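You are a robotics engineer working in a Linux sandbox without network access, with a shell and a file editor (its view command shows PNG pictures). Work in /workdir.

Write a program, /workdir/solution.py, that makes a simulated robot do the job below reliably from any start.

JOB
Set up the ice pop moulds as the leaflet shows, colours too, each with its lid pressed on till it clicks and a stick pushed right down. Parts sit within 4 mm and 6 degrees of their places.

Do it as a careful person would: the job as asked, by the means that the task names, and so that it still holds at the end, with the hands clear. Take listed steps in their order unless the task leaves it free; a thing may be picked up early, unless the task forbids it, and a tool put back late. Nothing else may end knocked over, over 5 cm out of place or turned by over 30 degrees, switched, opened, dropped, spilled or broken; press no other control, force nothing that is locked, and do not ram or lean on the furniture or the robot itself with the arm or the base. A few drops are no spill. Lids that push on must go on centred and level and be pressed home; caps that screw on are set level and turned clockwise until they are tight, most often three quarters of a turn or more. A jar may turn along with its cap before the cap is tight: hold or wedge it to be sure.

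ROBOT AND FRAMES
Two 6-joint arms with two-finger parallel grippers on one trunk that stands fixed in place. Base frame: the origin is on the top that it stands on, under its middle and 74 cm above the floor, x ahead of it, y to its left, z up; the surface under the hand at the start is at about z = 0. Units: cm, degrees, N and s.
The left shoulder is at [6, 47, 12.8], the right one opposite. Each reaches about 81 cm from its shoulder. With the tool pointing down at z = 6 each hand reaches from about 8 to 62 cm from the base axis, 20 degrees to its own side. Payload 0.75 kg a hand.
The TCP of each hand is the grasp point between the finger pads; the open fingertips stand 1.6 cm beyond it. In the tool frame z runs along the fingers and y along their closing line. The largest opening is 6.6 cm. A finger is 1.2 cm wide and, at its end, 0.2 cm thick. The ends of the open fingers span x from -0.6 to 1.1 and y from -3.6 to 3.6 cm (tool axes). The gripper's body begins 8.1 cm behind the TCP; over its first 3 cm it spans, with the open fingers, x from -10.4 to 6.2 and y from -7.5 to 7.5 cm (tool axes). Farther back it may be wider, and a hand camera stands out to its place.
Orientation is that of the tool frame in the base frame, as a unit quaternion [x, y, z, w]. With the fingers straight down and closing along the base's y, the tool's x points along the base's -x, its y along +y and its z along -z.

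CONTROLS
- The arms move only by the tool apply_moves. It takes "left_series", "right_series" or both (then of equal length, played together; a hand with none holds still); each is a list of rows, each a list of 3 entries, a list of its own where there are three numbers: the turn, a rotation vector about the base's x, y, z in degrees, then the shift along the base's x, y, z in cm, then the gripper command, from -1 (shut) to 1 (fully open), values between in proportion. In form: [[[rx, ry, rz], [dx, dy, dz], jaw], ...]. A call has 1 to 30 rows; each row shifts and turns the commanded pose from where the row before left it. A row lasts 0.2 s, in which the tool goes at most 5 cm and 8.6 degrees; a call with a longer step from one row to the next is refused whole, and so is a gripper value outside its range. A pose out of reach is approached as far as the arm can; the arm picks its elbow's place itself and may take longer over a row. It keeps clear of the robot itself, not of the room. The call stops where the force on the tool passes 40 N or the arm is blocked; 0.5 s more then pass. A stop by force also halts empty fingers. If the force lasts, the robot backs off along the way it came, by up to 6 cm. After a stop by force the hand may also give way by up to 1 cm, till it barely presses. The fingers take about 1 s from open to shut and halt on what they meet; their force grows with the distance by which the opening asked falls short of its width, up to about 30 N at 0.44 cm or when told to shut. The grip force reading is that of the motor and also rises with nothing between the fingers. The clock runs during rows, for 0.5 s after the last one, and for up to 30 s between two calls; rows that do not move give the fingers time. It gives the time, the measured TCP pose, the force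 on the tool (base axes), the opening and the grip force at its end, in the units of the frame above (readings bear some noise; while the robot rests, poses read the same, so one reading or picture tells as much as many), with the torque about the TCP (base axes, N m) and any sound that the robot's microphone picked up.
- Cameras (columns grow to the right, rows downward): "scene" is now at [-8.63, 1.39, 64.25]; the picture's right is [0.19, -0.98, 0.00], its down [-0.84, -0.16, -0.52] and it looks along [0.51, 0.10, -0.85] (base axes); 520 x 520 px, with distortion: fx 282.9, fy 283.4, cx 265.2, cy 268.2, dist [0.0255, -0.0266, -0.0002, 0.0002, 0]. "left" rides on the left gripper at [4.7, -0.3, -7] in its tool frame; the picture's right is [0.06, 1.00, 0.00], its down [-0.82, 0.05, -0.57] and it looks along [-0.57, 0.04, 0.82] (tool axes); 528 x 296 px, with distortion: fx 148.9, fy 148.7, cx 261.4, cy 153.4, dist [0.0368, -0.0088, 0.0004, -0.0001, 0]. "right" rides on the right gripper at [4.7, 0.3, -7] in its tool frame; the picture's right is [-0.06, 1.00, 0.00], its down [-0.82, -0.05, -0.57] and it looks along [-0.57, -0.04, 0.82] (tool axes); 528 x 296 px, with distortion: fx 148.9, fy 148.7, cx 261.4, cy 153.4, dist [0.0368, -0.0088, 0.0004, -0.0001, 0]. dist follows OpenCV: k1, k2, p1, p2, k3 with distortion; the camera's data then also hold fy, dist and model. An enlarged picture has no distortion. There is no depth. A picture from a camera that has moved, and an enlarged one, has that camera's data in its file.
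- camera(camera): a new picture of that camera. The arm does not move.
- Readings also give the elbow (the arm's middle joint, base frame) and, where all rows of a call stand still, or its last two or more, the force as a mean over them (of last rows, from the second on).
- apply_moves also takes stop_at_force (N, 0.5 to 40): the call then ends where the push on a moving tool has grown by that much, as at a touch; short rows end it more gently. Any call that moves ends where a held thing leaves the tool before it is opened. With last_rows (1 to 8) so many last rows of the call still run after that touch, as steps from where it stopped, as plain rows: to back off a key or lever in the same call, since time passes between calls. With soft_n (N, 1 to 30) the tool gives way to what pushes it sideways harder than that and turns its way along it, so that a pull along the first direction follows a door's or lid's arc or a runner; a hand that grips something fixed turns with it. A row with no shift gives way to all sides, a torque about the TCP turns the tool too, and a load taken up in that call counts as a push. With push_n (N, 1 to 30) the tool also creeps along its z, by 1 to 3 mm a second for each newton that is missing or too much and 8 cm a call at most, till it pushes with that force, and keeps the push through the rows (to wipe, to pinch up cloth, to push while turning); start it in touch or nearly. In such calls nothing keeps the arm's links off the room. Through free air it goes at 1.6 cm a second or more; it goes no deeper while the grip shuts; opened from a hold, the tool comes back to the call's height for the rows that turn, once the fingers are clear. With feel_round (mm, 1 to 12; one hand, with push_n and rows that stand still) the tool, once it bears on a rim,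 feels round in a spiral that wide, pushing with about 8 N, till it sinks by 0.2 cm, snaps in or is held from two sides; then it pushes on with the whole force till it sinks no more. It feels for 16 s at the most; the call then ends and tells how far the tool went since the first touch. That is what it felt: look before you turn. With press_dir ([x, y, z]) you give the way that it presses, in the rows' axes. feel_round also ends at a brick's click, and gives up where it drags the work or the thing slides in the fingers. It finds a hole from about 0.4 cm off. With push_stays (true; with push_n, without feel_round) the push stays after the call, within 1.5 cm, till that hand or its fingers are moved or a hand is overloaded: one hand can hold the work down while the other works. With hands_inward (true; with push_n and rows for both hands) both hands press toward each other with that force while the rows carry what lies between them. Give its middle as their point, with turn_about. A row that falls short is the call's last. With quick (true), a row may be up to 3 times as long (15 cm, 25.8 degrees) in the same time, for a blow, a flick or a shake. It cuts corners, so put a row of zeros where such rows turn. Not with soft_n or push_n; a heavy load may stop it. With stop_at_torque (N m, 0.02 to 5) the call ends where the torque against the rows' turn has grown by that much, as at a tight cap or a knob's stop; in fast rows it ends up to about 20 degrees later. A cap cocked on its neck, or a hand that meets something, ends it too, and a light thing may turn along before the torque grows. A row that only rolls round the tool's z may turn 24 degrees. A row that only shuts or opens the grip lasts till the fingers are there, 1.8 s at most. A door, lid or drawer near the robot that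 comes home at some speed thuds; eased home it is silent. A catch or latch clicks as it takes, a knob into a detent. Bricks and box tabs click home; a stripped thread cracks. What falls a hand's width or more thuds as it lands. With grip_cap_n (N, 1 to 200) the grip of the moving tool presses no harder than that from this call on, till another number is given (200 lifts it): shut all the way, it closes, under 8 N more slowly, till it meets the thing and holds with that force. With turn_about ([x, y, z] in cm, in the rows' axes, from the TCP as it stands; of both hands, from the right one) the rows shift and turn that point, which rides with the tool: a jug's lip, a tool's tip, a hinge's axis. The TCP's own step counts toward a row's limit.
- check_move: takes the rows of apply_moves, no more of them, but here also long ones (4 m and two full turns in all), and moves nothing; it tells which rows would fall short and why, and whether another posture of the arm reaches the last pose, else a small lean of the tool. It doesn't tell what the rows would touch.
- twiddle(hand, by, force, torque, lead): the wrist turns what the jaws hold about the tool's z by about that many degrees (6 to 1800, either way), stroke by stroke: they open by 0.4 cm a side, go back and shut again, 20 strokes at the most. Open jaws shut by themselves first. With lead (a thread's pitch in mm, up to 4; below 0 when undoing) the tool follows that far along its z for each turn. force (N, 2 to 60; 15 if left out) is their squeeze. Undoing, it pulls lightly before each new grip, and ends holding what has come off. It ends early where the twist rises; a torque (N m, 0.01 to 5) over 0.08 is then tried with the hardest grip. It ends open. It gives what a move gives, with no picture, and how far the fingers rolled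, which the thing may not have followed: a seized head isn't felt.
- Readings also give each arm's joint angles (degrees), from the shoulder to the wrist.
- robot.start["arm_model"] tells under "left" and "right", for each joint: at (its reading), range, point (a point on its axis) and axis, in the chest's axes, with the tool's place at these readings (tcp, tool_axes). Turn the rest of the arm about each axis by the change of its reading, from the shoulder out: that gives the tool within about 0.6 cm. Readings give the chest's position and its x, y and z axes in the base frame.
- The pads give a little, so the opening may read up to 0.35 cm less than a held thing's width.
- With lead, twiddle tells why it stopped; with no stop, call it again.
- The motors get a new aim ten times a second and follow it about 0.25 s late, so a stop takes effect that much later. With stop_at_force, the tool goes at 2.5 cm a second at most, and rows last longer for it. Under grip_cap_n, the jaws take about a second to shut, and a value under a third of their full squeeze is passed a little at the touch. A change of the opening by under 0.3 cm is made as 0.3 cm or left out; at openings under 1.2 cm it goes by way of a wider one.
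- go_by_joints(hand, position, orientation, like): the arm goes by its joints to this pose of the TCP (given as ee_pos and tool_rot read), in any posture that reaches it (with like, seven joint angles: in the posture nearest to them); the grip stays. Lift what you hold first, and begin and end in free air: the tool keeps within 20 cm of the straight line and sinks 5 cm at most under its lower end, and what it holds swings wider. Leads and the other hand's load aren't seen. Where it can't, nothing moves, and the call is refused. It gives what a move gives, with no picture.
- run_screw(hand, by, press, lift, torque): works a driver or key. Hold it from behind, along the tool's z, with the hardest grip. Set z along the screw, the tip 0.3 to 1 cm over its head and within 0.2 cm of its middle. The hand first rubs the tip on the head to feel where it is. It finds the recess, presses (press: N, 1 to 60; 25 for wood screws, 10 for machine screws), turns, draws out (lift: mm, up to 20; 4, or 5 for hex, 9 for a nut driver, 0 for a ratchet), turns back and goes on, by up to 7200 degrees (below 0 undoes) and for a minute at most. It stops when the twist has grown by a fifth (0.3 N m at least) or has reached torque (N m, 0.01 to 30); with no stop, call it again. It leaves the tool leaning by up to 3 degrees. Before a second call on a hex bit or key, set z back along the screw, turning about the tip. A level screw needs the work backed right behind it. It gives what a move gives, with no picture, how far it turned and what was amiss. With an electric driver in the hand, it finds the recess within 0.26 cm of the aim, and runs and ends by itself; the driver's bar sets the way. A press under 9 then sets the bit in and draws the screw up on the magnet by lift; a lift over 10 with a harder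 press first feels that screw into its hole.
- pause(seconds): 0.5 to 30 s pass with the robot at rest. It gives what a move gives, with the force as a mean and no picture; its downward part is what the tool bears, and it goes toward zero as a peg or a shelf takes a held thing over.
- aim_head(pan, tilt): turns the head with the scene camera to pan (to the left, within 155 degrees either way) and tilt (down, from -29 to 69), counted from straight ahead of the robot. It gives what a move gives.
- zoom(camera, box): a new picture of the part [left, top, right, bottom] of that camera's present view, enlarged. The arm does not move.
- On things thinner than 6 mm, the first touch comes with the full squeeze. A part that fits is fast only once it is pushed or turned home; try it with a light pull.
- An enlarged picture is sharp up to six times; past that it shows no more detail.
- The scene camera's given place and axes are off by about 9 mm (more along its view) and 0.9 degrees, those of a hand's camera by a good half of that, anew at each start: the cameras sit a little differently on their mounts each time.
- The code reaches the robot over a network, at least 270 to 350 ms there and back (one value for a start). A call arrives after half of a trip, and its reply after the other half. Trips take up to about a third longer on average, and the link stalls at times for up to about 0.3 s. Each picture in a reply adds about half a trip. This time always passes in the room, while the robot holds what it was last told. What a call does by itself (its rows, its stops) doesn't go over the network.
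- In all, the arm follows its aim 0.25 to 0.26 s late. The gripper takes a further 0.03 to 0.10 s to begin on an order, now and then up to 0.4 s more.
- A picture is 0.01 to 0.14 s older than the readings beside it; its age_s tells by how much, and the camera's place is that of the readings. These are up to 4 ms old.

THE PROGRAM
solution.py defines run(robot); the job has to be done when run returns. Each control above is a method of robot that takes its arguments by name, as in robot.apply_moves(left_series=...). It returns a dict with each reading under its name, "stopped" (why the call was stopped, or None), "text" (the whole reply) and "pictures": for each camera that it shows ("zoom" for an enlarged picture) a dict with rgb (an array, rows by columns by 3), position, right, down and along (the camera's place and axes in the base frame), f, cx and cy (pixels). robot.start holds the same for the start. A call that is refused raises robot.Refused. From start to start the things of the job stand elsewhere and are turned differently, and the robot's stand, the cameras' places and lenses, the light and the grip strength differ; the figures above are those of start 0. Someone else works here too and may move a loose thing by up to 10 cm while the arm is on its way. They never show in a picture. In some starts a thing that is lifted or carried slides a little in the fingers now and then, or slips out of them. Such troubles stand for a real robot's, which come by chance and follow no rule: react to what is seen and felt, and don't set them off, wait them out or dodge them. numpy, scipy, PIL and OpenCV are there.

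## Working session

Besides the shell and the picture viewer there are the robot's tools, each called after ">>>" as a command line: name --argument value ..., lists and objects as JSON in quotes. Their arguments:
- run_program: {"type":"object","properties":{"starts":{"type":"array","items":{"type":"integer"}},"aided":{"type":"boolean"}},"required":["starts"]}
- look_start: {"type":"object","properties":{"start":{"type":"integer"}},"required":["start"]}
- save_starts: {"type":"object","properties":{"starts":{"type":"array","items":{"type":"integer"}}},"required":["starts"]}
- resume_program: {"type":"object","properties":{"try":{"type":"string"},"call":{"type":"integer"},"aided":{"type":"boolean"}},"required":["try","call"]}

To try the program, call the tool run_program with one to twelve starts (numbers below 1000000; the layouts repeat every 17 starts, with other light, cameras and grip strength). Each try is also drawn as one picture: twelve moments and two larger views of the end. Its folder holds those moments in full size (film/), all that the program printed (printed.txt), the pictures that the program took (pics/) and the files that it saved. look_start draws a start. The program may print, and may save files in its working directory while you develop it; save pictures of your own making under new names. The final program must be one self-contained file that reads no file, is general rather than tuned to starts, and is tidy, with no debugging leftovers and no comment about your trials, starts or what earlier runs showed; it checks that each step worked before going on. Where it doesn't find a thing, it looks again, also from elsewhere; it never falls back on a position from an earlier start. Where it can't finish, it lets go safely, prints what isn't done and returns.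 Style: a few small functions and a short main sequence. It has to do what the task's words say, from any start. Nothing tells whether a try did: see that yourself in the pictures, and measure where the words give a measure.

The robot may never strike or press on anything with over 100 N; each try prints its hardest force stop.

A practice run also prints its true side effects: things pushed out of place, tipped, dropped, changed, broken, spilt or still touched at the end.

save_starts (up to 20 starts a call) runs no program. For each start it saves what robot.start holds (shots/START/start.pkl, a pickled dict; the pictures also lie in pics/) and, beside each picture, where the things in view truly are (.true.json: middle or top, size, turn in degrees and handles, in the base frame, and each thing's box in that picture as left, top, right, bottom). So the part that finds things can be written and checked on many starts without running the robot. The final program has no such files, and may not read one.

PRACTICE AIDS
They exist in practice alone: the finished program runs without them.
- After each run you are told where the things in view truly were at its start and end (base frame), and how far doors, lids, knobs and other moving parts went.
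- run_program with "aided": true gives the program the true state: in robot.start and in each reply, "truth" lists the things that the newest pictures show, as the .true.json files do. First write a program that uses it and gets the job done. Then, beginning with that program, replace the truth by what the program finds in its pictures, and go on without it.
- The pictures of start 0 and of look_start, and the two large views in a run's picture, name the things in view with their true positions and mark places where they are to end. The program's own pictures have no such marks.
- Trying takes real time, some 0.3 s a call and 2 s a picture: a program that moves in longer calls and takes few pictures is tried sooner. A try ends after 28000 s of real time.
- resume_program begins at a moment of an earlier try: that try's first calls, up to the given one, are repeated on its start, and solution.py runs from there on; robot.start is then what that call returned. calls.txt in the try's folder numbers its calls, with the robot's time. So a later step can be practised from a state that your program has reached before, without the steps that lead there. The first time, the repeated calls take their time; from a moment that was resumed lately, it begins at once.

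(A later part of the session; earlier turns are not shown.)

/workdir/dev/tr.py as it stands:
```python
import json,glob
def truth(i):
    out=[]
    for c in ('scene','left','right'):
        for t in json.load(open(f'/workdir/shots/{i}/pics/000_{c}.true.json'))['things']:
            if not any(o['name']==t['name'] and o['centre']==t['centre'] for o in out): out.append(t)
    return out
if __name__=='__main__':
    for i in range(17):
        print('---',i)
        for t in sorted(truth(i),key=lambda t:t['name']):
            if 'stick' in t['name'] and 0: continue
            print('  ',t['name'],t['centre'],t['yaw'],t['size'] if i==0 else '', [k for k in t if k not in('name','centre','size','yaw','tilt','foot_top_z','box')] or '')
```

View /workdir/dev/a.png

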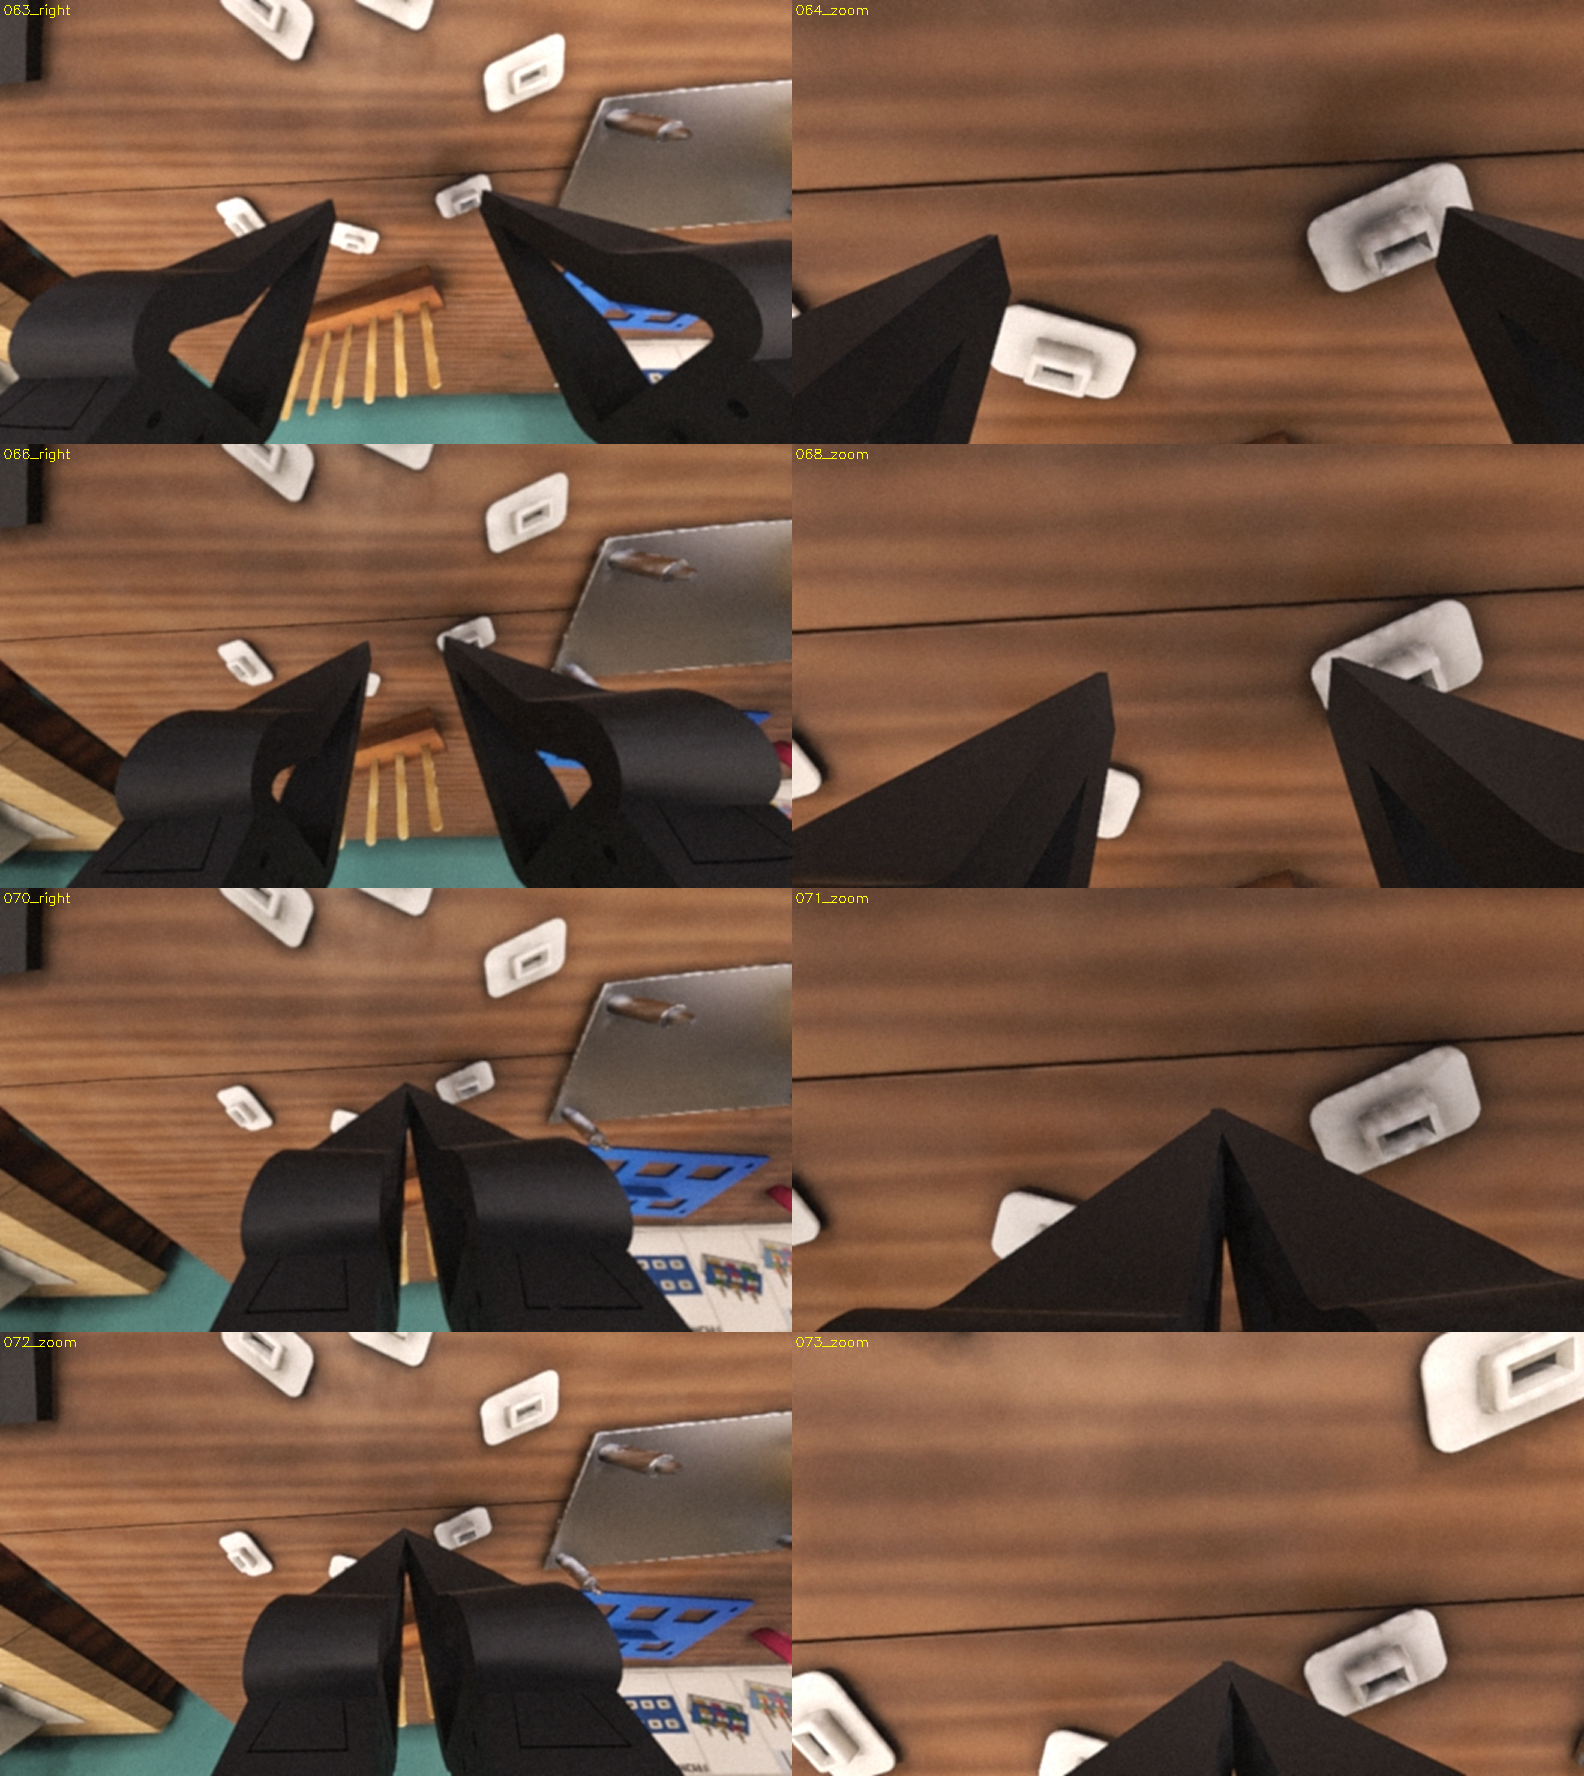

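```bash
cd /workdir; cat > dev/reach.py <<'E'
import numpy as np
from tr import truth
S={'L':np.array([6,47]),'R':np.array([6,-47])}
def d(p,h): return np.linalg.norm(np.array(p[:2])-S[h])
for i in range(17):
    T=truth(i)
    st=[t for t in T if 'stand' in t['name']][0]; ho=[t for t in T if 'holder' in t['name']][0]
    a=np.radians(st['yaw']); u=np.array([np.cos(a),np.sin(a)]); v=np.array([-u[1],u[0]])
    holes=[np.array(st['centre'][:2])+u*x+v*y for x in(-6.3,0,6.3) for y in(-3.1,3.1)]
    def rel(t,h):
        r=np.array(t['centre'][:2])-S[h]; return abs((np.degrees(np.arctan2(r[1],r[0]))-t['yaw']+90)%180-90)
    m=[d(t['centre'],'L') for t in T if t['name'].endswith('pop mould')]
    s=[d(t['centre'],'R') for t in T if 'stick' in t['name']]
    sk=[t for t in T if 'stick' in t['name']][0]
    print(f"{i:2d} holder L{d(ho['centre'],'L'):.0f}({rel(ho,'L'):.0f}) R{d(ho['centre'],'R'):.0f}({rel(ho,'R'):.0f}) | holes L{min(d(p,'L') for p in holes):.0f}-{max(d(p,'L') for p in holes):.0f}({rel(st,'L'):.0f}) R{min(d(p,'R') for p in holes):.0f}-{max(d(p,'R') for p in holes):.0f}({rel(st,'R'):.0f}) | moulds {min(m):.0f}-{max(m):.0f} | sticks {min(s):.0f}-{max(s):.0f}({rel(sk,'R'):.0f})")
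E
cd dev; python3 reach.py; cd ..
cat > solution.py <<'E'
import numpy as np, pickle, time
from scipy.spatial.transform import Rotation as Ro
def go(robot, st, L, R):
    dl=np.array(L)-st['left_ee_pos']; dr=np.array(R)-st['right_ee_pos']
    n=int(max(np.linalg.norm(dl),np.linalg.norm(dr))/4.5)+1
    return robot.apply_moves(left_series=[[[0,0,0],list(dl/n),1]]*n,right_series=[[[0,0,0],list(dr/n),1]]*n)
def run(robot):
    st=robot.start
    log=[]
    print('T0',time.time())
    r=go(robot,st,[25,15,32],[25,-25,32])
    r=go(robot,r,[-8,22,32],[-8,-22,32])
    log.append(robot.camera(camera='scene'))
    for y in (40,190):
        for x in (20,170,320):
            log.append(robot.zoom(camera='scene',box=[x,y,x+175,y+175]))
    pickle.dump(log,open('log.pkl','wb'))
    print('T1',time.time())
E
```

```text
 0 holder L51(57) R72(24) | holes L35-49(25) R53-67(21) | moulds 16-43 | sticks 43-46(70)
 1 holder L64(42) R64(44) | holes L37-51(43) R54-67(10) | moulds 16-39 | sticks 47-53(62)
 2 holder L69(46) R65(43) | holes L30-44(17) R53-66(9) | moulds 25-48 | sticks 49-50(85)
 3 holder L55(53) R62(20) | holes L38-52(20) R47-61(16) | moulds 16-36 | sticks 32-44(36)
 4 holder L60(74) R69(13) | holes L39-51(62) R51-59(78) | moulds 15-37 | sticks 45-54(45)
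 5 holder L59(46) R65(37) | holes L41-55(33) R52-66(24) | moulds 15-40 | sticks 37-42(62)
 6 holder L64(26) R76(58) | holes L33-41(81) R63-77(21) | moulds 18-35 | sticks 51-62(41)
 7 holder L72(63) R62(26) | holes L48-61(10) R39-52(50) | moulds 27-52 | sticks 47-58(40)
 8 holder L57(66) R69(18) | holes L39-51(55) R46-60(22) | moulds 16-48 | sticks 54-57(71)
 9 holder L63(17) R76(67) | holes L38-45(85) R53-66(45) | moulds 21-38 | sticks 57-64(58)
10 holder L57(49) R71(37) | holes L37-48(66) R49-63(31) | moulds 16-35 | sticks 52-54(77)
11 holder L78(22) R66(59) | holes L48-54(89) R46-60(40) | moulds 14-43 | sticks 43-49(60)
12 holder L58(53) R60(21) | holes L42-55(8) R42-56(38) | moulds 28-48 | sticks 45-54(51)
13 holder L61(88) R61(12) | holes L38-52(20) R47-61(16) | moulds 19-43 | sticks 33-47(28)
14 holder L69(54) R67(33) | holes L42-56(14) R48-59(60) | moulds 20-37 | sticks 39-51(38)
15 holder L54(47) R74(40) | holes L33-43(69) R58-68(68) | moulds 18-37 | sticks 50-59(47)
16 holder L84(6) R56(88) | holes L47-58(65) R43-52(75) | moulds 33-69 | sticks 45-48(88)
```

>>> run_program --starts '[1,2,6,9]'

```text
start 1: the program ran to its end; ended at 7 s after 9 calls; force stops 0; side effects: none; picture: runs/006_start1/film.png
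truly, at the start (base frame, cm): ice pop mould stand middle [28.8, 9.2, 3.1], turned 78.0 degrees; mould holder middle [49.9, 0.1, 1.2], turned -89.0 degrees; pink ice pop mould middle [23.1, 36.5, 3.6], turned -106.0 degrees; yellow ice pop mould middle [22.6, 26.2, 3.6], turned -103.0 degrees; green ice pop mould middle [30.2, 36.5, 3.6], turned 157.0 degrees; green ice pop mould middle [43.3, 40.7, 3.6], turned -17.0 degrees; pink ice pop mould middle [22.2, 50.0, 3.6], turned 172.0 degrees; yellow ice pop mould middle [40.6, 30.0, 3.6], turned -1.0 degrees; ice pop stick middle [49.6, -17.5, 6.3], turned -84.0 degrees; ice pop stick middle [50.2, -20.9, 6.3], turned -84.0 degrees; ice pop stick middle [50.6, -24.3, 6.3], turned -84.0 degrees; ice pop stick middle [50.7, -27.7, 6.3], turned -84.0 degrees; ice pop stick middle [51.3, -31.0, 6.3], turned -84.0 degrees; ice pop stick middle [51.6, -34.4, 6.3], turned -84.0 degrees; mould lid middle [26.4, -9.2, 1.1], turned -85.0 degrees; mould lid middle [18.0, -18.4, 1.1], turned -118.0 degrees
truly, at the end (base frame, cm): ice pop mould stand middle [28.8, 9.2, 3.1], turned 78.0 degrees; mould holder middle [49.9, 0.1, 1.2], turned -89.0 degrees; pink ice pop mould middle [23.1, 36.5, 3.6], turned -106.0 degrees; yellow ice pop mould middle [22.6, 26.2, 3.6], turned -103.0 degrees; green ice pop mould middle [30.2, 36.5, 3.6], turned 157.0 degrees; green ice pop mould middle [43.3, 40.7, 3.6], turned -17.0 degrees; pink ice pop mould middle [22.2, 50.0, 3.6], turned 172.0 degrees; yellow ice pop mould middle [40.6, 30.0, 3.6], turned -1.0 degrees; ice pop stick middle [49.6, -17.5, 6.3], turned -84.0 degrees; ice pop stick middle [50.2, -20.9, 6.3], turned -84.0 degrees; ice pop stick middle [50.6, -24.3, 6.3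], turned -84.0 degrees; ice pop stick middle [50.7, -27.7, 6.3], turned -84.0 degrees; ice pop stick middle [51.3, -31.0, 6.3], turned -84.0 degrees; ice pop stick middle [51.6, -34.4, 6.3], turned -84.0 degrees; mould lid middle [26.4, -9.2, 1.1], turned -85.0 degrees; mould lid middle [18.0, -18.4, 1.1], turned -118.0 degrees
T0 1798640416.3465672
T1 1798640423.2682421

start 2: the program ran to its end; ended at 8 s after 9 calls; force stops 0; side effects: none; picture: runs/006_start2/film.png
truly, at the start (base frame, cm): ice pop mould stand middle [16.1, 11.8, 3.1], turned 89.0 degrees; mould holder middle [53.9, -2.5, 1.2], turned -180.0 degrees; pink ice pop mould middle [23.9, 29.4, 3.6], turned 79.0 degrees; yellow ice pop mould middle [28.2, 15.8, 3.6], turned -91.0 degrees; green ice pop mould middle [42.9, 28.0, 3.6], turned 32.0 degrees; green ice pop mould middle [29.8, 33.1, 3.6], turned -20.0 degrees; pink ice pop mould middle [31.2, 43.4, 3.6], turned -57.0 degrees; yellow ice pop mould middle [39.3, 11.9, 3.6], turned -115.0 degrees; ice pop stick middle [45.3, -18.1, 6.3], turned -59.0 degrees; ice pop stick middle [47.2, -20.9, 6.3], turned -59.0 degrees; ice pop stick middle [48.9, -23.9, 6.3], turned -59.0 degrees; ice pop stick middle [50.5, -26.9, 6.3], turned -59.0 degrees; ice pop stick middle [52.4, -29.7, 6.3], turned -59.0 degrees; ice pop stick middle [54.1, -32.7, 6.3], turned -59.0 degrees; mould lid middle [21.5, -6.3, 1.1], turned 115.0 degrees; mould lid middle [26.4, -22.8, 1.1], turned 70.0 degrees
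truly, at the end (base frame, cm): ice pop mould stand middle [16.1, 11.8, 3.1], turned 89.0 degrees; mould holder middle [53.9, -2.5, 1.2], turned -180.0 degrees; pink ice pop mould middle [23.9, 29.4, 3.6], turned 79.0 degrees; yellow ice pop mould middle [28.2, 15.8, 3.6], turned -91.0 degrees; green ice pop mould middle [42.9, 28.0, 3.6], turned 32.0 degrees; green ice pop mould middle [29.8, 33.1, 3.6], turned -20.0 degrees; pink ice pop mould middle [31.2, 43.4, 3.6], turned -57.0 degrees; yellow ice pop mould middle [39.3, 11.9, 3.6], turned -115.0 degrees; ice pop stick middle [45.3, -18.1, 6.3], turned -59.0 degrees; ice pop stick middle [47.2, -20.9, 6.3], turned -59.0 degrees; ice pop stick middle [48.9, -23.9, 6.3], turned -59.0 degrees; ice pop stick middle [50.5, -26.9, 6.3], turned -59.0 degrees; ice pop stick middle [52.4, -29.7, 6.3], turned -59.0 degrees; ice pop stick middle [54.1, -32.7, 6.3], turned -59.0 degrees; mould lid middle [21.5, -6.3, 1.1], turned 115.0 degrees; mould lid middle [26.4, -22.8, 1.1], turned 70.0 degrees
T0 1798640414.7001374
T1 1798640421.6924708

start 6: the program ran to its end; ended at 8 s after 9 calls; force stops 0; side effects: none; picture: runs/006_start6/film.png
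truly, at the start (base frame, cm): ice pop mould stand middle [29.9, 18.8, 3.1], turned -131.0 degrees; mould holder middle [57.4, 9.2, 1.2], turned -10.0 degrees; pink ice pop mould middle [18.1, 65.8, 3.6], turned 25.0 degrees; yellow ice pop mould middle [23.8, 42.0, 3.6], turned 97.0 degrees; green ice pop mould middle [30.6, 43.8, 3.6], turned 126.0 degrees; green ice pop mould middle [37.7, 44.3, 3.6], turned -162.0 degrees; pink ice pop mould middle [31.9, 50.4, 3.6], turned -83.0 degrees; yellow ice pop mould middle [39.6, 37.6, 3.6], turned -10.0 degrees; ice pop stick middle [51.8, -4.5, 6.3], turned -96.0 degrees; ice pop stick middle [51.7, -7.9, 6.3], turned -96.0 degrees; ice pop stick middle [51.3, -11.2, 6.3], turned -96.0 degrees; ice pop stick middle [50.7, -14.6, 6.3], turned -96.0 degrees; ice pop stick middle [50.6, -18.0, 6.3], turned -96.0 degrees; ice pop stick middle [50.2, -21.4, 6.3], turned -96.0 degrees; mould lid middle [14.7, -5.5, 1.1], turned -108.0 degrees; mould lid middle [20.8, -9.5, 1.1], turned -116.0 degrees
truly, at the end (base frame, cm): ice pop mould stand middle [29.9, 18.8, 3.1], turned -131.0 degrees; mould holder middle [57.4, 9.2, 1.2], turned -10.0 degrees; pink ice pop mould middle [18.1, 65.8, 3.6], turned 25.0 degrees; yellow ice pop mould middle [23.8, 42.0, 3.6], turned 97.0 degrees; green ice pop mould middle [30.6, 43.8, 3.6], turned 126.0 degrees; green ice pop mould middle [37.7, 44.3, 3.6], turned -162.0 degrees; pink ice pop mould middle [31.9, 50.4, 3.6], turned -83.0 degrees; yellow ice pop mould middle [39.6, 37.6, 3.6], turned -10.0 degrees; ice pop stick middle [51.8, -4.5, 6.3], turned -96.0 degrees; ice pop stick middle [51.7, -7.9, 6.3], turned -96.0 degrees; ice pop stick middle [51.3, -11.2, 6.3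], turned -96.0 degrees; ice pop stick middle [50.7, -14.6, 6.3], turned -96.0 degrees; ice pop stick middle [50.6, -18.0, 6.3], turned -96.0 degrees; ice pop stick middle [50.2, -21.4, 6.3], turned -96.0 degrees; mould lid middle [14.7, -5.5, 1.1], turned -108.0 degrees; mould lid middle [20.8, -9.5, 1.1], turned -116.0 degrees
T0 1798640415.4336011
T1 1798640422.6781585

start 9: the program ran to its end; ended at 8 s after 9 calls; force stops 0; side effects: none; picture: runs/006_start9/film.png
truly, at the start (base frame, cm): ice pop mould stand middle [22.7, 9.8, 3.1], turned -151.0 degrees; mould holder middle [56.9, 9.4, 1.2], turned -19.0 degrees; pink ice pop mould middle [26.1, 60.4, 3.6], turned 91.0 degrees; yellow ice pop mould middle [15.4, 27.8, 3.6], turned -100.0 degrees; green ice pop mould middle [23.7, 31.0, 3.6], turned -74.0 degrees; green ice pop mould middle [34.9, 28.0, 3.6], turned 129.0 degrees; pink ice pop mould middle [27.0, 42.7, 3.6], turned -62.0 degrees; yellow ice pop mould middle [42.9, 36.4, 3.6], turned -78.0 degrees; ice pop stick middle [55.4, -5.9, 6.3], turned -82.0 degrees; ice pop stick middle [56.1, -9.2, 6.3], turned -82.0 degrees; ice pop stick middle [56.6, -12.6, 6.3], turned -82.0 degrees; ice pop stick middle [56.9, -16.0, 6.3], turned -82.0 degrees; ice pop stick middle [57.6, -19.3, 6.3], turned -82.0 degrees; ice pop stick middle [58.1, -22.7, 6.3], turned -82.0 degrees; mould lid middle [14.2, -8.7, 1.1], turned -72.0 degrees; mould lid middle [28.9, -20.9, 1.1], turned -103.0 degrees
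truly, at the end (base frame, cm): ice pop mould stand middle [22.7, 9.8, 3.1], turned -151.0 degrees; mould holder middle [56.9, 9.4, 1.2], turned -19.0 degrees; pink ice pop mould middle [26.1, 60.4, 3.6], turned 91.0 degrees; yellow ice pop mould middle [15.4, 27.8, 3.6], turned -100.0 degrees; green ice pop mould middle [23.7, 31.0, 3.6], turned -74.0 degrees; green ice pop mould middle [34.9, 28.0, 3.6], turned 129.0 degrees; pink ice pop mould middle [27.0, 42.7, 3.6], turned -62.0 degrees; yellow ice pop mould middle [42.9, 36.4, 3.6], turned -78.0 degrees; ice pop stick middle [55.4, -5.9, 6.3], turned -82.0 degrees; ice pop stick middle [56.1, -9.2, 6.3], turned -82.0 degrees; ice pop stick middle [56.6, -12.6, 6.3], turned -82.0 degrees; ice pop stick middle [56.9, -16.0, 6.3], turned -82.0 degrees; ice pop stick middle [57.6, -19.3, 6.3], turned -82.0 degrees; ice pop stick middle [58.1, -22.7, 6.3], turned -82.0 degrees; mould lid middle [14.2, -8.7, 1.1], turned -72.0 degrees; mould lid middle [28.9, -20.9, 1.1], turned -103.0 degrees
T0 1798640415.0635483
T1 1798640422.0992224
```

```bash
cd /workdir; ls runs; grep T[01] runs/*/printed.txt
```

```text
002_start1
003_start0
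004_start0
005_start0
006_start1
006_start2
006_start6
006_start9
runs/006_start1/printed.txt:T0 1798640416.3465672
runs/006_start1/printed.txt:T1 1798640423.2682421
runs/006_start2/printed.txt:T0 1798640414.7001374
runs/006_start2/printed.txt:T1 1798640421.6924708
runs/006_start6/printed.txt:T0 1798640415.4336011
runs/006_start6/printed.txt:T1 1798640422.6781585
runs/006_start9/printed.txt:T0 1798640415.0635483
runs/006_start9/printed.txt:T1 1798640422.0992224
```

```bash
cd /workdir; ls runs/006_start1 runs/006_start1/pics | head -40 | paste -sd' '; python3 - <<'E'
import pickle,cv2,numpy as np
rows=[]
for s in (1,2,6,9):
    L=pickle.load(open(f'runs/006_start{s}/log.pkl','rb'))
    a=L[0]['pictures']['scene']['rgb']
    rows.append(np.hstack([a,L[1]['pictures']['zoom']['rgb'],L[2]['pictures']['zoom']['rgb']])[:400])
cv2.imwrite('dev/a.png',np.vstack(rows)[:,:,::-1])
E
```

```text
runs/006_start1: calls.txt film film.png log.pkl pics printed.txt solution.py  runs/006_start1/pics: 000_left.json 000_left.png 000_right.json 000_right.png 000_scene.json 000_scene.png 003_scene.json 003_scene.png 004_zoom.json 004_zoom.png 005_zoom.json 005_zoom.png 006_zoom.json 006_zoom.png 007_zoom.json 007_zoom.png 008_zoom.json 008_zoom.png 009_zoom.json 009_zoom.png
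```

View /workdir/dev/a.png

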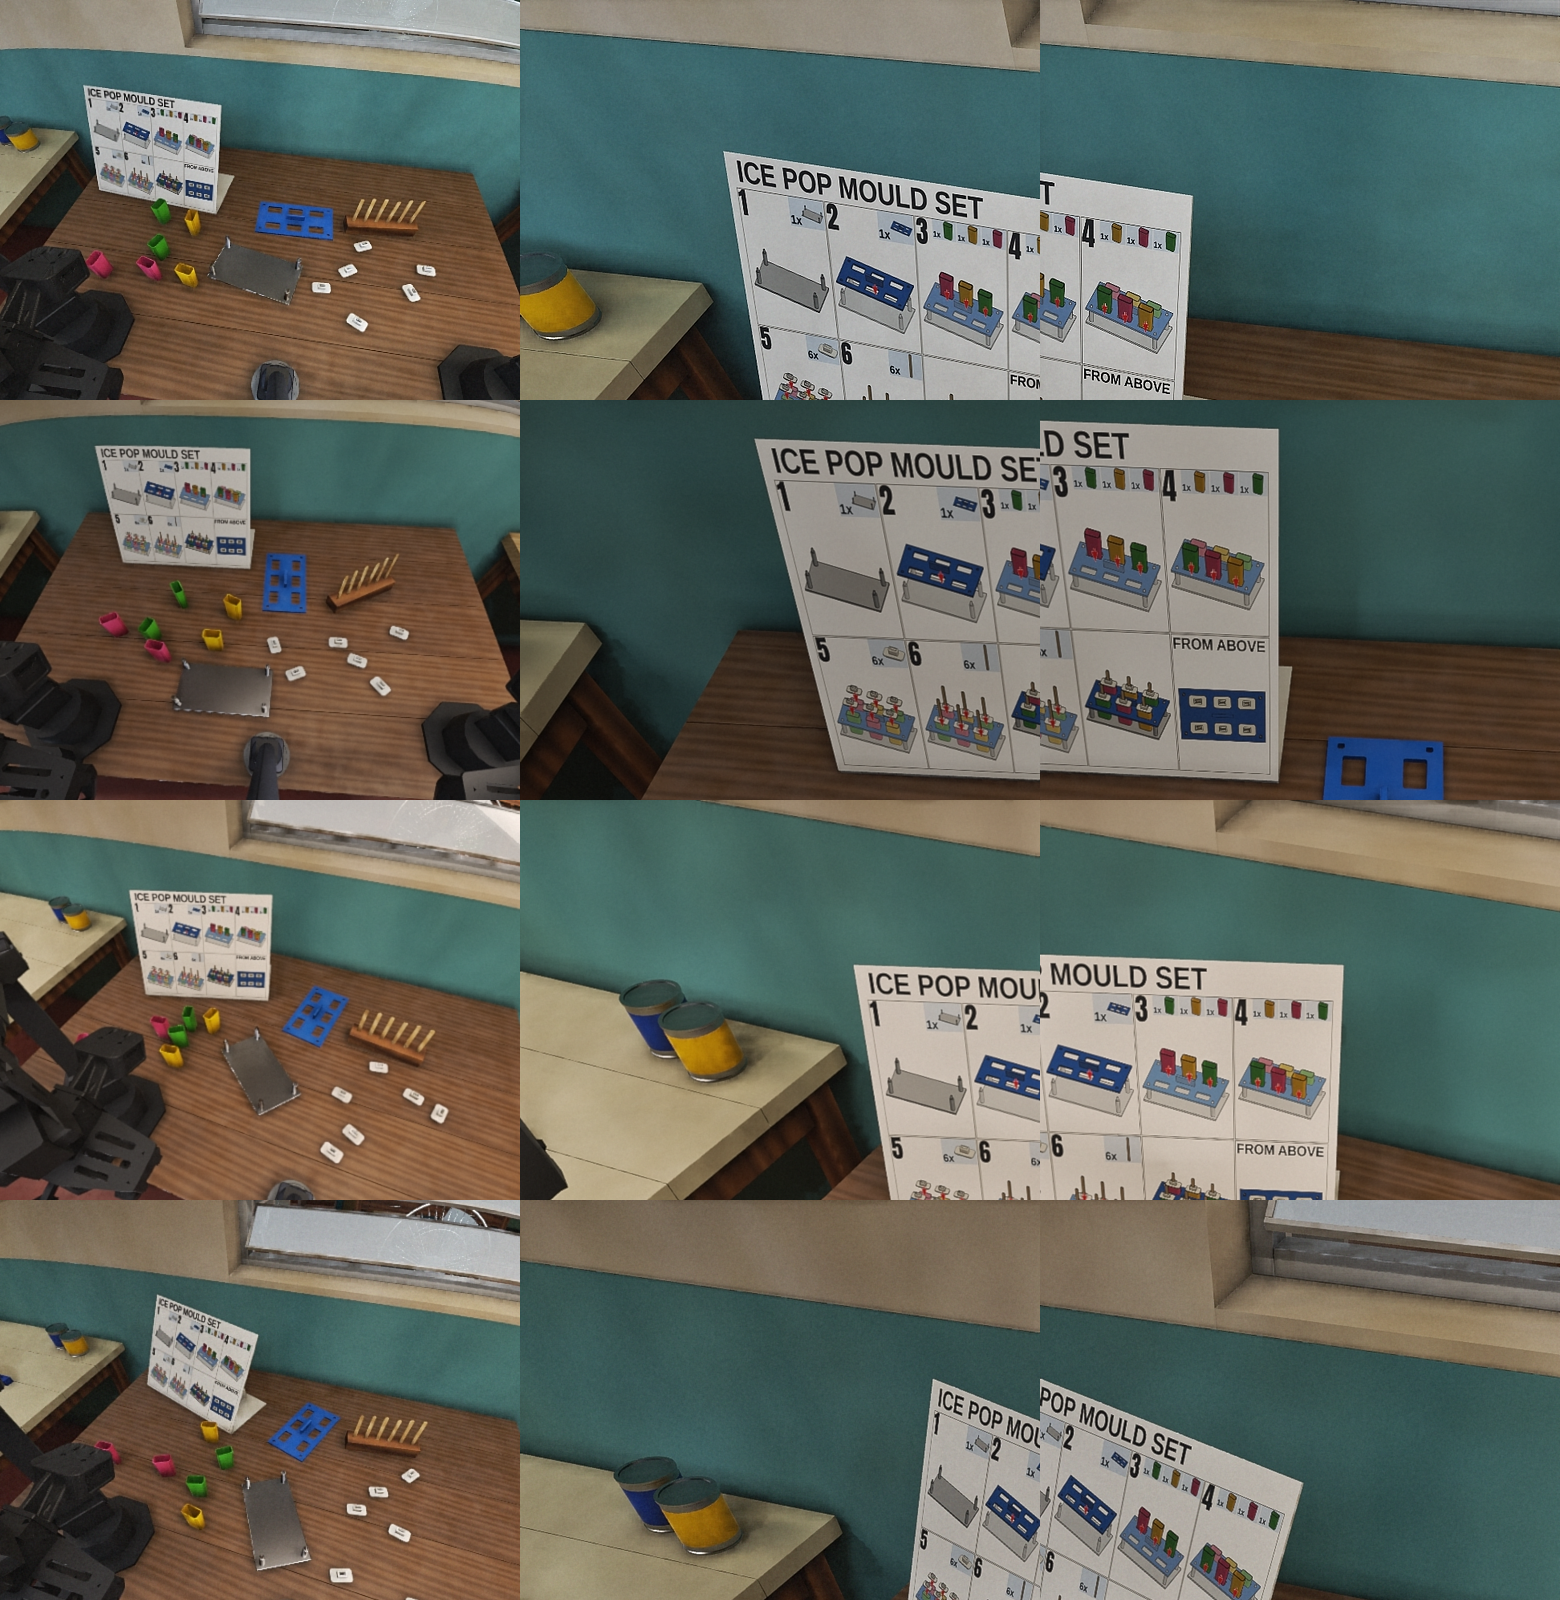

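```bash
cd /workdir; cat > dev/base0.py <<'E'
import numpy as np, pickle, time
from scipy.spatial.transform import Rotation as Ro
def rot(ax,deg): return Ro.from_euler(ax,deg,degrees=True).as_matrix()
def pose(R=np.eye(3),p=(0,0,0)):
    T=np.eye(4);T[:3,:3]=R;T[:3,3]=p;return T
L1,L2,L3,OFF=30.594,30.0,19.97,11.31
SG={'left':-1,'right':1}
def fk(h,q):
    s=SG[h];A=rot('z',s*q[0]);p=np.array([6,-47*s,12.8])+A@rot('y',q[1]+OFF)@[0,0,L1]
    F=A@rot('y',q[1]+q[2]);R=F@rot('z',s*q[3])@rot('y',q[4])@rot('z',s*q[5])
    return pose(R,p+F[:,2]*L2+R[:,2]*L3)
def ik(h,T):
    s=SG[h];w=T[:3,3]-L3*T[:3,2]-[6,-47*s,12.8];d=np.linalg.norm(w)
    if d>L1+L2-.02: return None
    az=np.degrees(np.arctan2(w[1],w[0]));b=np.degrees(np.arccos((d*d-L1*L1-L2*L2)/(2*L1*L2)))
    u=np.degrees(np.arctan2(np.hypot(*w[:2]),w[2])-np.arccos((d*d+L1*L1-L2*L2)/(2*d*L1)))
    M=(rot('z',az)@rot('y',u+b)).T@T[:3,:3]
    return np.array([s*az,u-OFF,b+OFF,s*np.degrees(np.arctan2(M[1,2],M[0,2])),np.degrees(np.arccos(M[2,2])),s*np.degrees(np.arctan2(M[2,1],-M[2,0]))])
def read(r,h): return pose(Ro.from_quat(r[h+'_tool_rot']).as_matrix(),r[h+'_ee_pos'])
def jts(r,h): return np.array(r[h+'_joint angles'])[[0,1,3,4,5,6]]
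def down(p,yaw=0,lean=0,roll=0): return pose(rot('z',yaw)@rot('y',180-lean)@rot('x',roll),p)
class Bot:
    def __init__(s,robot):
        s.r=robot;s.last=robot.start;s.cmd={h:read(robot.start,h) for h in SG};s.jaw={h:1 for h in SG};s.log=[]
    def rows(s,h,Ts):
        out=[]
        for T in Ts:
            C=s.cmd[h];d=T[:3,3]-C[:3,3];rv=Ro.from_matrix(T[:3,:3]@C[:3,:3].T).as_rotvec(degrees=True)
            n=int(max(np.linalg.norm(d)/4.5,np.linalg.norm(rv)/8))+1
            out+=[[list(rv/n),list(d/n),s.jaw[h]]]*n; s.cmd[h]=T
        return out
    def go(s,h,*Ts,**kw):
        rows=s.rows(h,Ts)
        for i in range(0,len(rows),30):
            s.last=s.r.apply_moves(**{h+'_series':rows[i:i+30]},**kw)
            if s.last['stopped']: print('STOP',s.last['stopped']); s.cmd[h]=read(s.last,h); break
        return s.last
    def goq(s,h,T):
        a,b=ik(h,s.cmd[h]),ik(h,T);n=int(np.abs(a-b).max()/6)+1
        return s.go(h,*[fk(h,a+(b-a)*(k+1)/n) for k in range(n)])
    def pic(s,cam,box=None,tag=''):
        z=s.r.camera(camera=cam) if box is None else s.r.zoom(camera=cam,box=[int(b) for b in box])
        p=z['pictures'][cam if box is None else 'zoom']
        s.log.append(dict(tag=tag,cam=cam,box=box,pic=p,state={k:v for k,v in s.last.items() if k not in('pictures','text','truth')},truth=z.get('truth'),cmd=dict(s.cmd)))
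        return p
    def at(s,cam,p,P,size,tag=''):
        d=np.array(P)-p['position'];z=d@p['along'];u=p['cx']+p['f']*(d@p['right'])/z;v=p['cy']+p['f']*(d@p['down'])/z
        H,W=p['rgb'].shape[:2];w=size;hh=size*H/W
        u=np.clip(u,w/2,W-w/2);v=np.clip(v,hh/2,H-hh/2)
        return s.pic(cam,[u-w/2,v-hh/2,u+w/2,v+hh/2],tag)
    def save(s): pickle.dump(s.log,open('log.pkl','wb'))
E
cat > dev/e2.py <<'E'
def run(robot):
    b=Bot(robot)
    for h in SG:
        print(h,ik(h,read(robot.start,h)).round(2),jts(robot.start,h))
    b.goq('left',down([-8,22,32],-60)); b.goq('right',down([-8,-22,32],60))
    sc=b.pic('scene',tag='all')
    for P in ([44.2,13.5,0],[44.2,7,0],[45,20,0],[25.3,9.3,0],[25.3,2,2],[25.3,17,2],[13.6,24.5,4],[24.6,26.2,4],[17.6,-9.1,1],[42,-21,6]):
        b.at('scene',sc,P,87,'scene6')
    b.at('scene',sc,[44.2,13.5,0],110,'holder'); b.at('scene',sc,[25.3,9.3,2],115,'stand')
    b.goq('left',down([25,20,25],0))
    for T in (down([42,13.5,12],0,20),down([40,13.5,8],0,0),down([44,17,7],-98,0),down([26,9.3,14],0,20),down([26,14,10],-88,0)):
        b.goq('left',T); p=b.pic('left',tag='L')
        print(np.round(ik('left',T)-jts(b.last,'left'),2))
        for box in ([0,0,264,148],[264,0,528,148],[132,40,396,188]): b.pic('left',box,'Lz')
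        b.at('scene',sc,T[:3,3]+[0,0,9],174,'grip')
    b.goq('left',down([25,20,25],0))
    h='right'
    b.goq(h,down([15,-20,20],60))
    for T,P in ((down([14,-12,5],70,-20),[17.6,-9.1,1]),(down([17.6,-9.1,5],109,0),[17.6,-9.1,1]),(down([17.6,-9.1,5],109,34),[17.6,-9.1,1]),(down([17.6,-9.1,5],19,0),[17.6,-9.1,1])):
        b.goq(h,T); p=b.pic(h,tag='R'); print(np.round(ik(h,T)-jts(b.last,h),2)); b.at(h,p,P,150,'lid')
        b.at('scene',sc,T[:3,3]+[0,0,9],174,'grip')
    b.goq(h,down([25,-20,20],20))
    for T in (down([42,-21.7,16],23,30),down([42,-21.7,15],113,0)):
        b.goq(h,T); p=b.pic(h,tag='R'); b.at(h,p,[42,-21.7,9],150,'stick')
    b.goq(h,down([25,-10,20],60))
    q0=ik(h,b.cmd[h])
    for k,d in enumerate([3,-3,0,.3,.6,.9,1.2,1.5,1.2,.9,.6,.3,0,-.3]):
        r=b.go(h,fk(h,q0+d)); print(d,np.round(ik(h,read(r,h))-q0,2),np.round(jts(r,h)-q0,1))
    b.save()
E
cat dev/base0.py dev/e2.py > solution.py
```

```text
(no output)
```

>>> run_program --starts '[0]'

```text
start 0: the program ran to its end; ended at 101 s after 86 calls; force stops 0; side effects: none; picture: runs/007_start0/film.png
truly, at the start (base frame, cm): ice pop mould stand middle [25.3, 9.3, 3.1], turned -88.0 degrees; mould holder middle [44.2, 13.5, 1.2], turned -98.0 degrees; pink ice pop mould middle [26.5, 52.2, 3.6], turned -77.0 degrees; yellow ice pop mould middle [10.5, 16.1, 3.6], turned 154.0 degrees; green ice pop mould middle [13.6, 24.5, 3.6], turned 94.0 degrees; green ice pop mould middle [20.3, 39.3, 3.6], turned -44.0 degrees; pink ice pop mould middle [46.8, 34.3, 3.6], turned 71.0 degrees; yellow ice pop mould middle [24.6, 26.2, 3.6], turned 37.0 degrees; ice pop stick middle [39.1, -15.6, 6.3], turned -67.0 degrees; ice pop stick middle [40.7,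 -18.6, 6.3], turned -67.0 degrees; ice pop stick middle [42.0, -21.7, 6.3], turned -67.0 degrees; ice pop stick middle [43.1, -25.0, 6.3], turned -67.0 degrees; ice pop stick middle [44.7, -28.0, 6.3], turned -67.0 degrees; ice pop stick middle [46.0, -31.1, 6.3], turned -67.0 degrees; mould lid middle [17.6, -9.1, 1.1], turned 109.0 degrees; mould lid middle [12.7, -17.8, 1.1], turned -112.0 degrees
truly, at the end (base frame, cm): ice pop mould stand middle [25.3, 9.3, 3.1], turned -88.0 degrees; mould holder middle [44.2, 13.5, 1.2], turned -98.0 degrees; pink ice pop mould middle [26.5, 52.2, 3.6], turned -77.0 degrees; yellow ice pop mould middle [10.5, 16.1, 3.6], turned 154.0 degrees; green ice pop mould middle [13.6, 24.5, 3.6], turned 94.0 degrees; green ice pop mould middle [20.3, 39.3, 3.6], turned -44.0 degrees; pink ice pop mould middle [46.8, 34.3, 3.6], turned 71.0 degrees; yellow ice pop mould middle [24.6, 26.2, 3.6], turned 37.0 degrees; ice pop stick middle [39.1, -15.6, 6.3], turned -67.0 degrees; ice pop stick middle [40.7, -18.6, 6.3], turned -67.0 degrees; ice pop stick middle [42.0, -21.7, 6.3], turned -67.0 degrees; ice pop stick middle [43.1, -25.0, 6.3], turned -67.0 degrees; ice pop stick middle [44.7, -28.0, 6.3], turned -67.0 degrees; ice pop stick middle [46.0, -31.1, 6.3], turned -67.0 degrees; mould lid middle [17.5, -9.3, 1.1], turned 106.0 degrees; mould lid middle [12.7, -17.8, 1.1], turned -112.0 degrees
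left [ 6.1070e+01  2.2630e+01  5.1070e+01 -6.0000e-02  1.0758e+02  6.0710e+01] [ 61.   22.7  51.    0.  107.6  60.7]
right [4.178e+01 1.148e+01 7.835e+01 9.000e-02 9.131e+01 4.132e+01] [41.8 11.6 78.1  0.1 91.4 41.4]
[-0.15  1.16 -1.7  -0.57  0.09  0.62]
[-0.12  1.18 -1.98 -0.    0.69  0.08]
[ 0.09 -0.19  0.4  -1.1  -2.2   0.29]
[ 0.24 -0.3  -0.31 -0.08  0.08  0.44]
[ 0.28 -0.03  0.94 -1.3  -1.71  0.58]
[ 0.69  1.08 -1.12 -0.43 -0.15 -0.02]
[ 0.38 -0.91  0.76 -1.4  -1.56  0.58]
[ 0.27 -0.72  0.74  0.6  -2.15 -0.5 ]
[ 0.08  1.09 -1.14  0.3   0.24 -0.22]
3 [2.46 2.31 2.8  3.49 2.97 2.7 ] [2.5 2.4 2.6 3.5 3.1 2.7]
-3 [-3.36 -1.66 -3.42 -1.87 -1.91 -2.94] [-3.3 -1.6 -3.5 -1.9 -1.9 -2.9]
0 [-0.56 -0.31 -0.83  0.59  0.36 -0.73] [-0.5 -0.2 -0.9  0.5  0.5 -0.7]
0.3 [-0.19  0.03 -0.44  0.79  0.58  0.04] [-0.2 -0.  -0.5  0.8  0.6 -0. ]
0.6 [-0.    0.24  0.04  1.26  0.82  0.05] [ 0.1  0.3 -0.2  1.2  0.9  0.1]
0.9 [0.2  0.43 0.42 1.51 1.03 0.25] [0.2 0.5 0.3 1.5 1.1 0.2]
1.2 [0.54 0.85 0.65 1.86 1.53 0.56] [0.6 0.9 0.6 1.9 1.5 0.5]
1.5 [0.8  1.04 1.11 2.24 1.6  1.16] [0.8 1.2 0.9 2.2 1.7 1.1]
1.2 [0.78 1.06 1.15 2.11 1.35 1.19] [0.8 1.2 0.9 2.1 1.5 1.1]
0.9 [0.8  1.09 1.07 1.66 1.15 1.18] [0.8 1.2 0.9 1.6 1.2 1.1]
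0.6 [0.48 1.14 0.66 1.45 1.23 0.93] [0.5 1.2 0.6 1.4 1.2 1. ]
0.3 [0.26 1.11 0.46 1.06 0.89 0.47] [0.2 1.2 0.3 1.1 0.9 0.4]
0 [-0.3   0.97  0.18  1.05  0.49  0.07] [-0.3  1.1  0.   1.   0.6 -0. ]
-0.3 [-0.36  0.69 -0.07  0.56  0.25  0.03] [-0.3  0.8 -0.3  0.5  0.4 -0. ]
```

```bash
cd /workdir; cat > dev/show.py <<'E'
import sys,pickle,cv2,numpy as np
def mont(ims,cols,out='/workdir/dev/a.png',sc=1,labels=None):
    ims=[cv2.resize(np.ascontiguousarray(i),None,fx=sc,fy=sc,interpolation=cv2.INTER_CUBIC if sc>=1 else cv2.INTER_AREA) for i in ims]
    H=max(i.shape[0] for i in ims);W=max(i.shape[1] for i in ims);rows=(len(ims)+cols-1)//cols
    m=np.zeros((rows*H,cols*W,3),np.uint8)
    for k,i in enumerate(ims):
        if i.ndim==2: i=np.dstack([i]*3)
        if labels is not None: cv2.putText(i,str(labels[k]),(3,14),0,0.5,(255,255,0),1)
        m[k//cols*H:k//cols*H+i.shape[0],k%cols*W:k%cols*W+i.shape[1]]=i
    cv2.imwrite(out,m[:,:,::-1])
if __name__=='__main__':
    L=pickle.load(open(f'/workdir/runs/{sys.argv[1]}/log.pkl','rb'))
    sel=sys.argv[4:]
    idx=[i for i,l in enumerate(L) if l['tag'] in sel or str(i) in sel]
    mont([L[i]['pic']['rgb'] for i in idx],int(sys.argv[2]),sc=float(sys.argv[3]),labels=[f"{i} {L[i]['tag']}" for i in idx])
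E
python3 dev/show.py 007_start0 3 1 grip; cp dev/a.png dev/b.png; python3 dev/show.py 007_start0 3 1 L R lid stick
```

```text
(no output)
```

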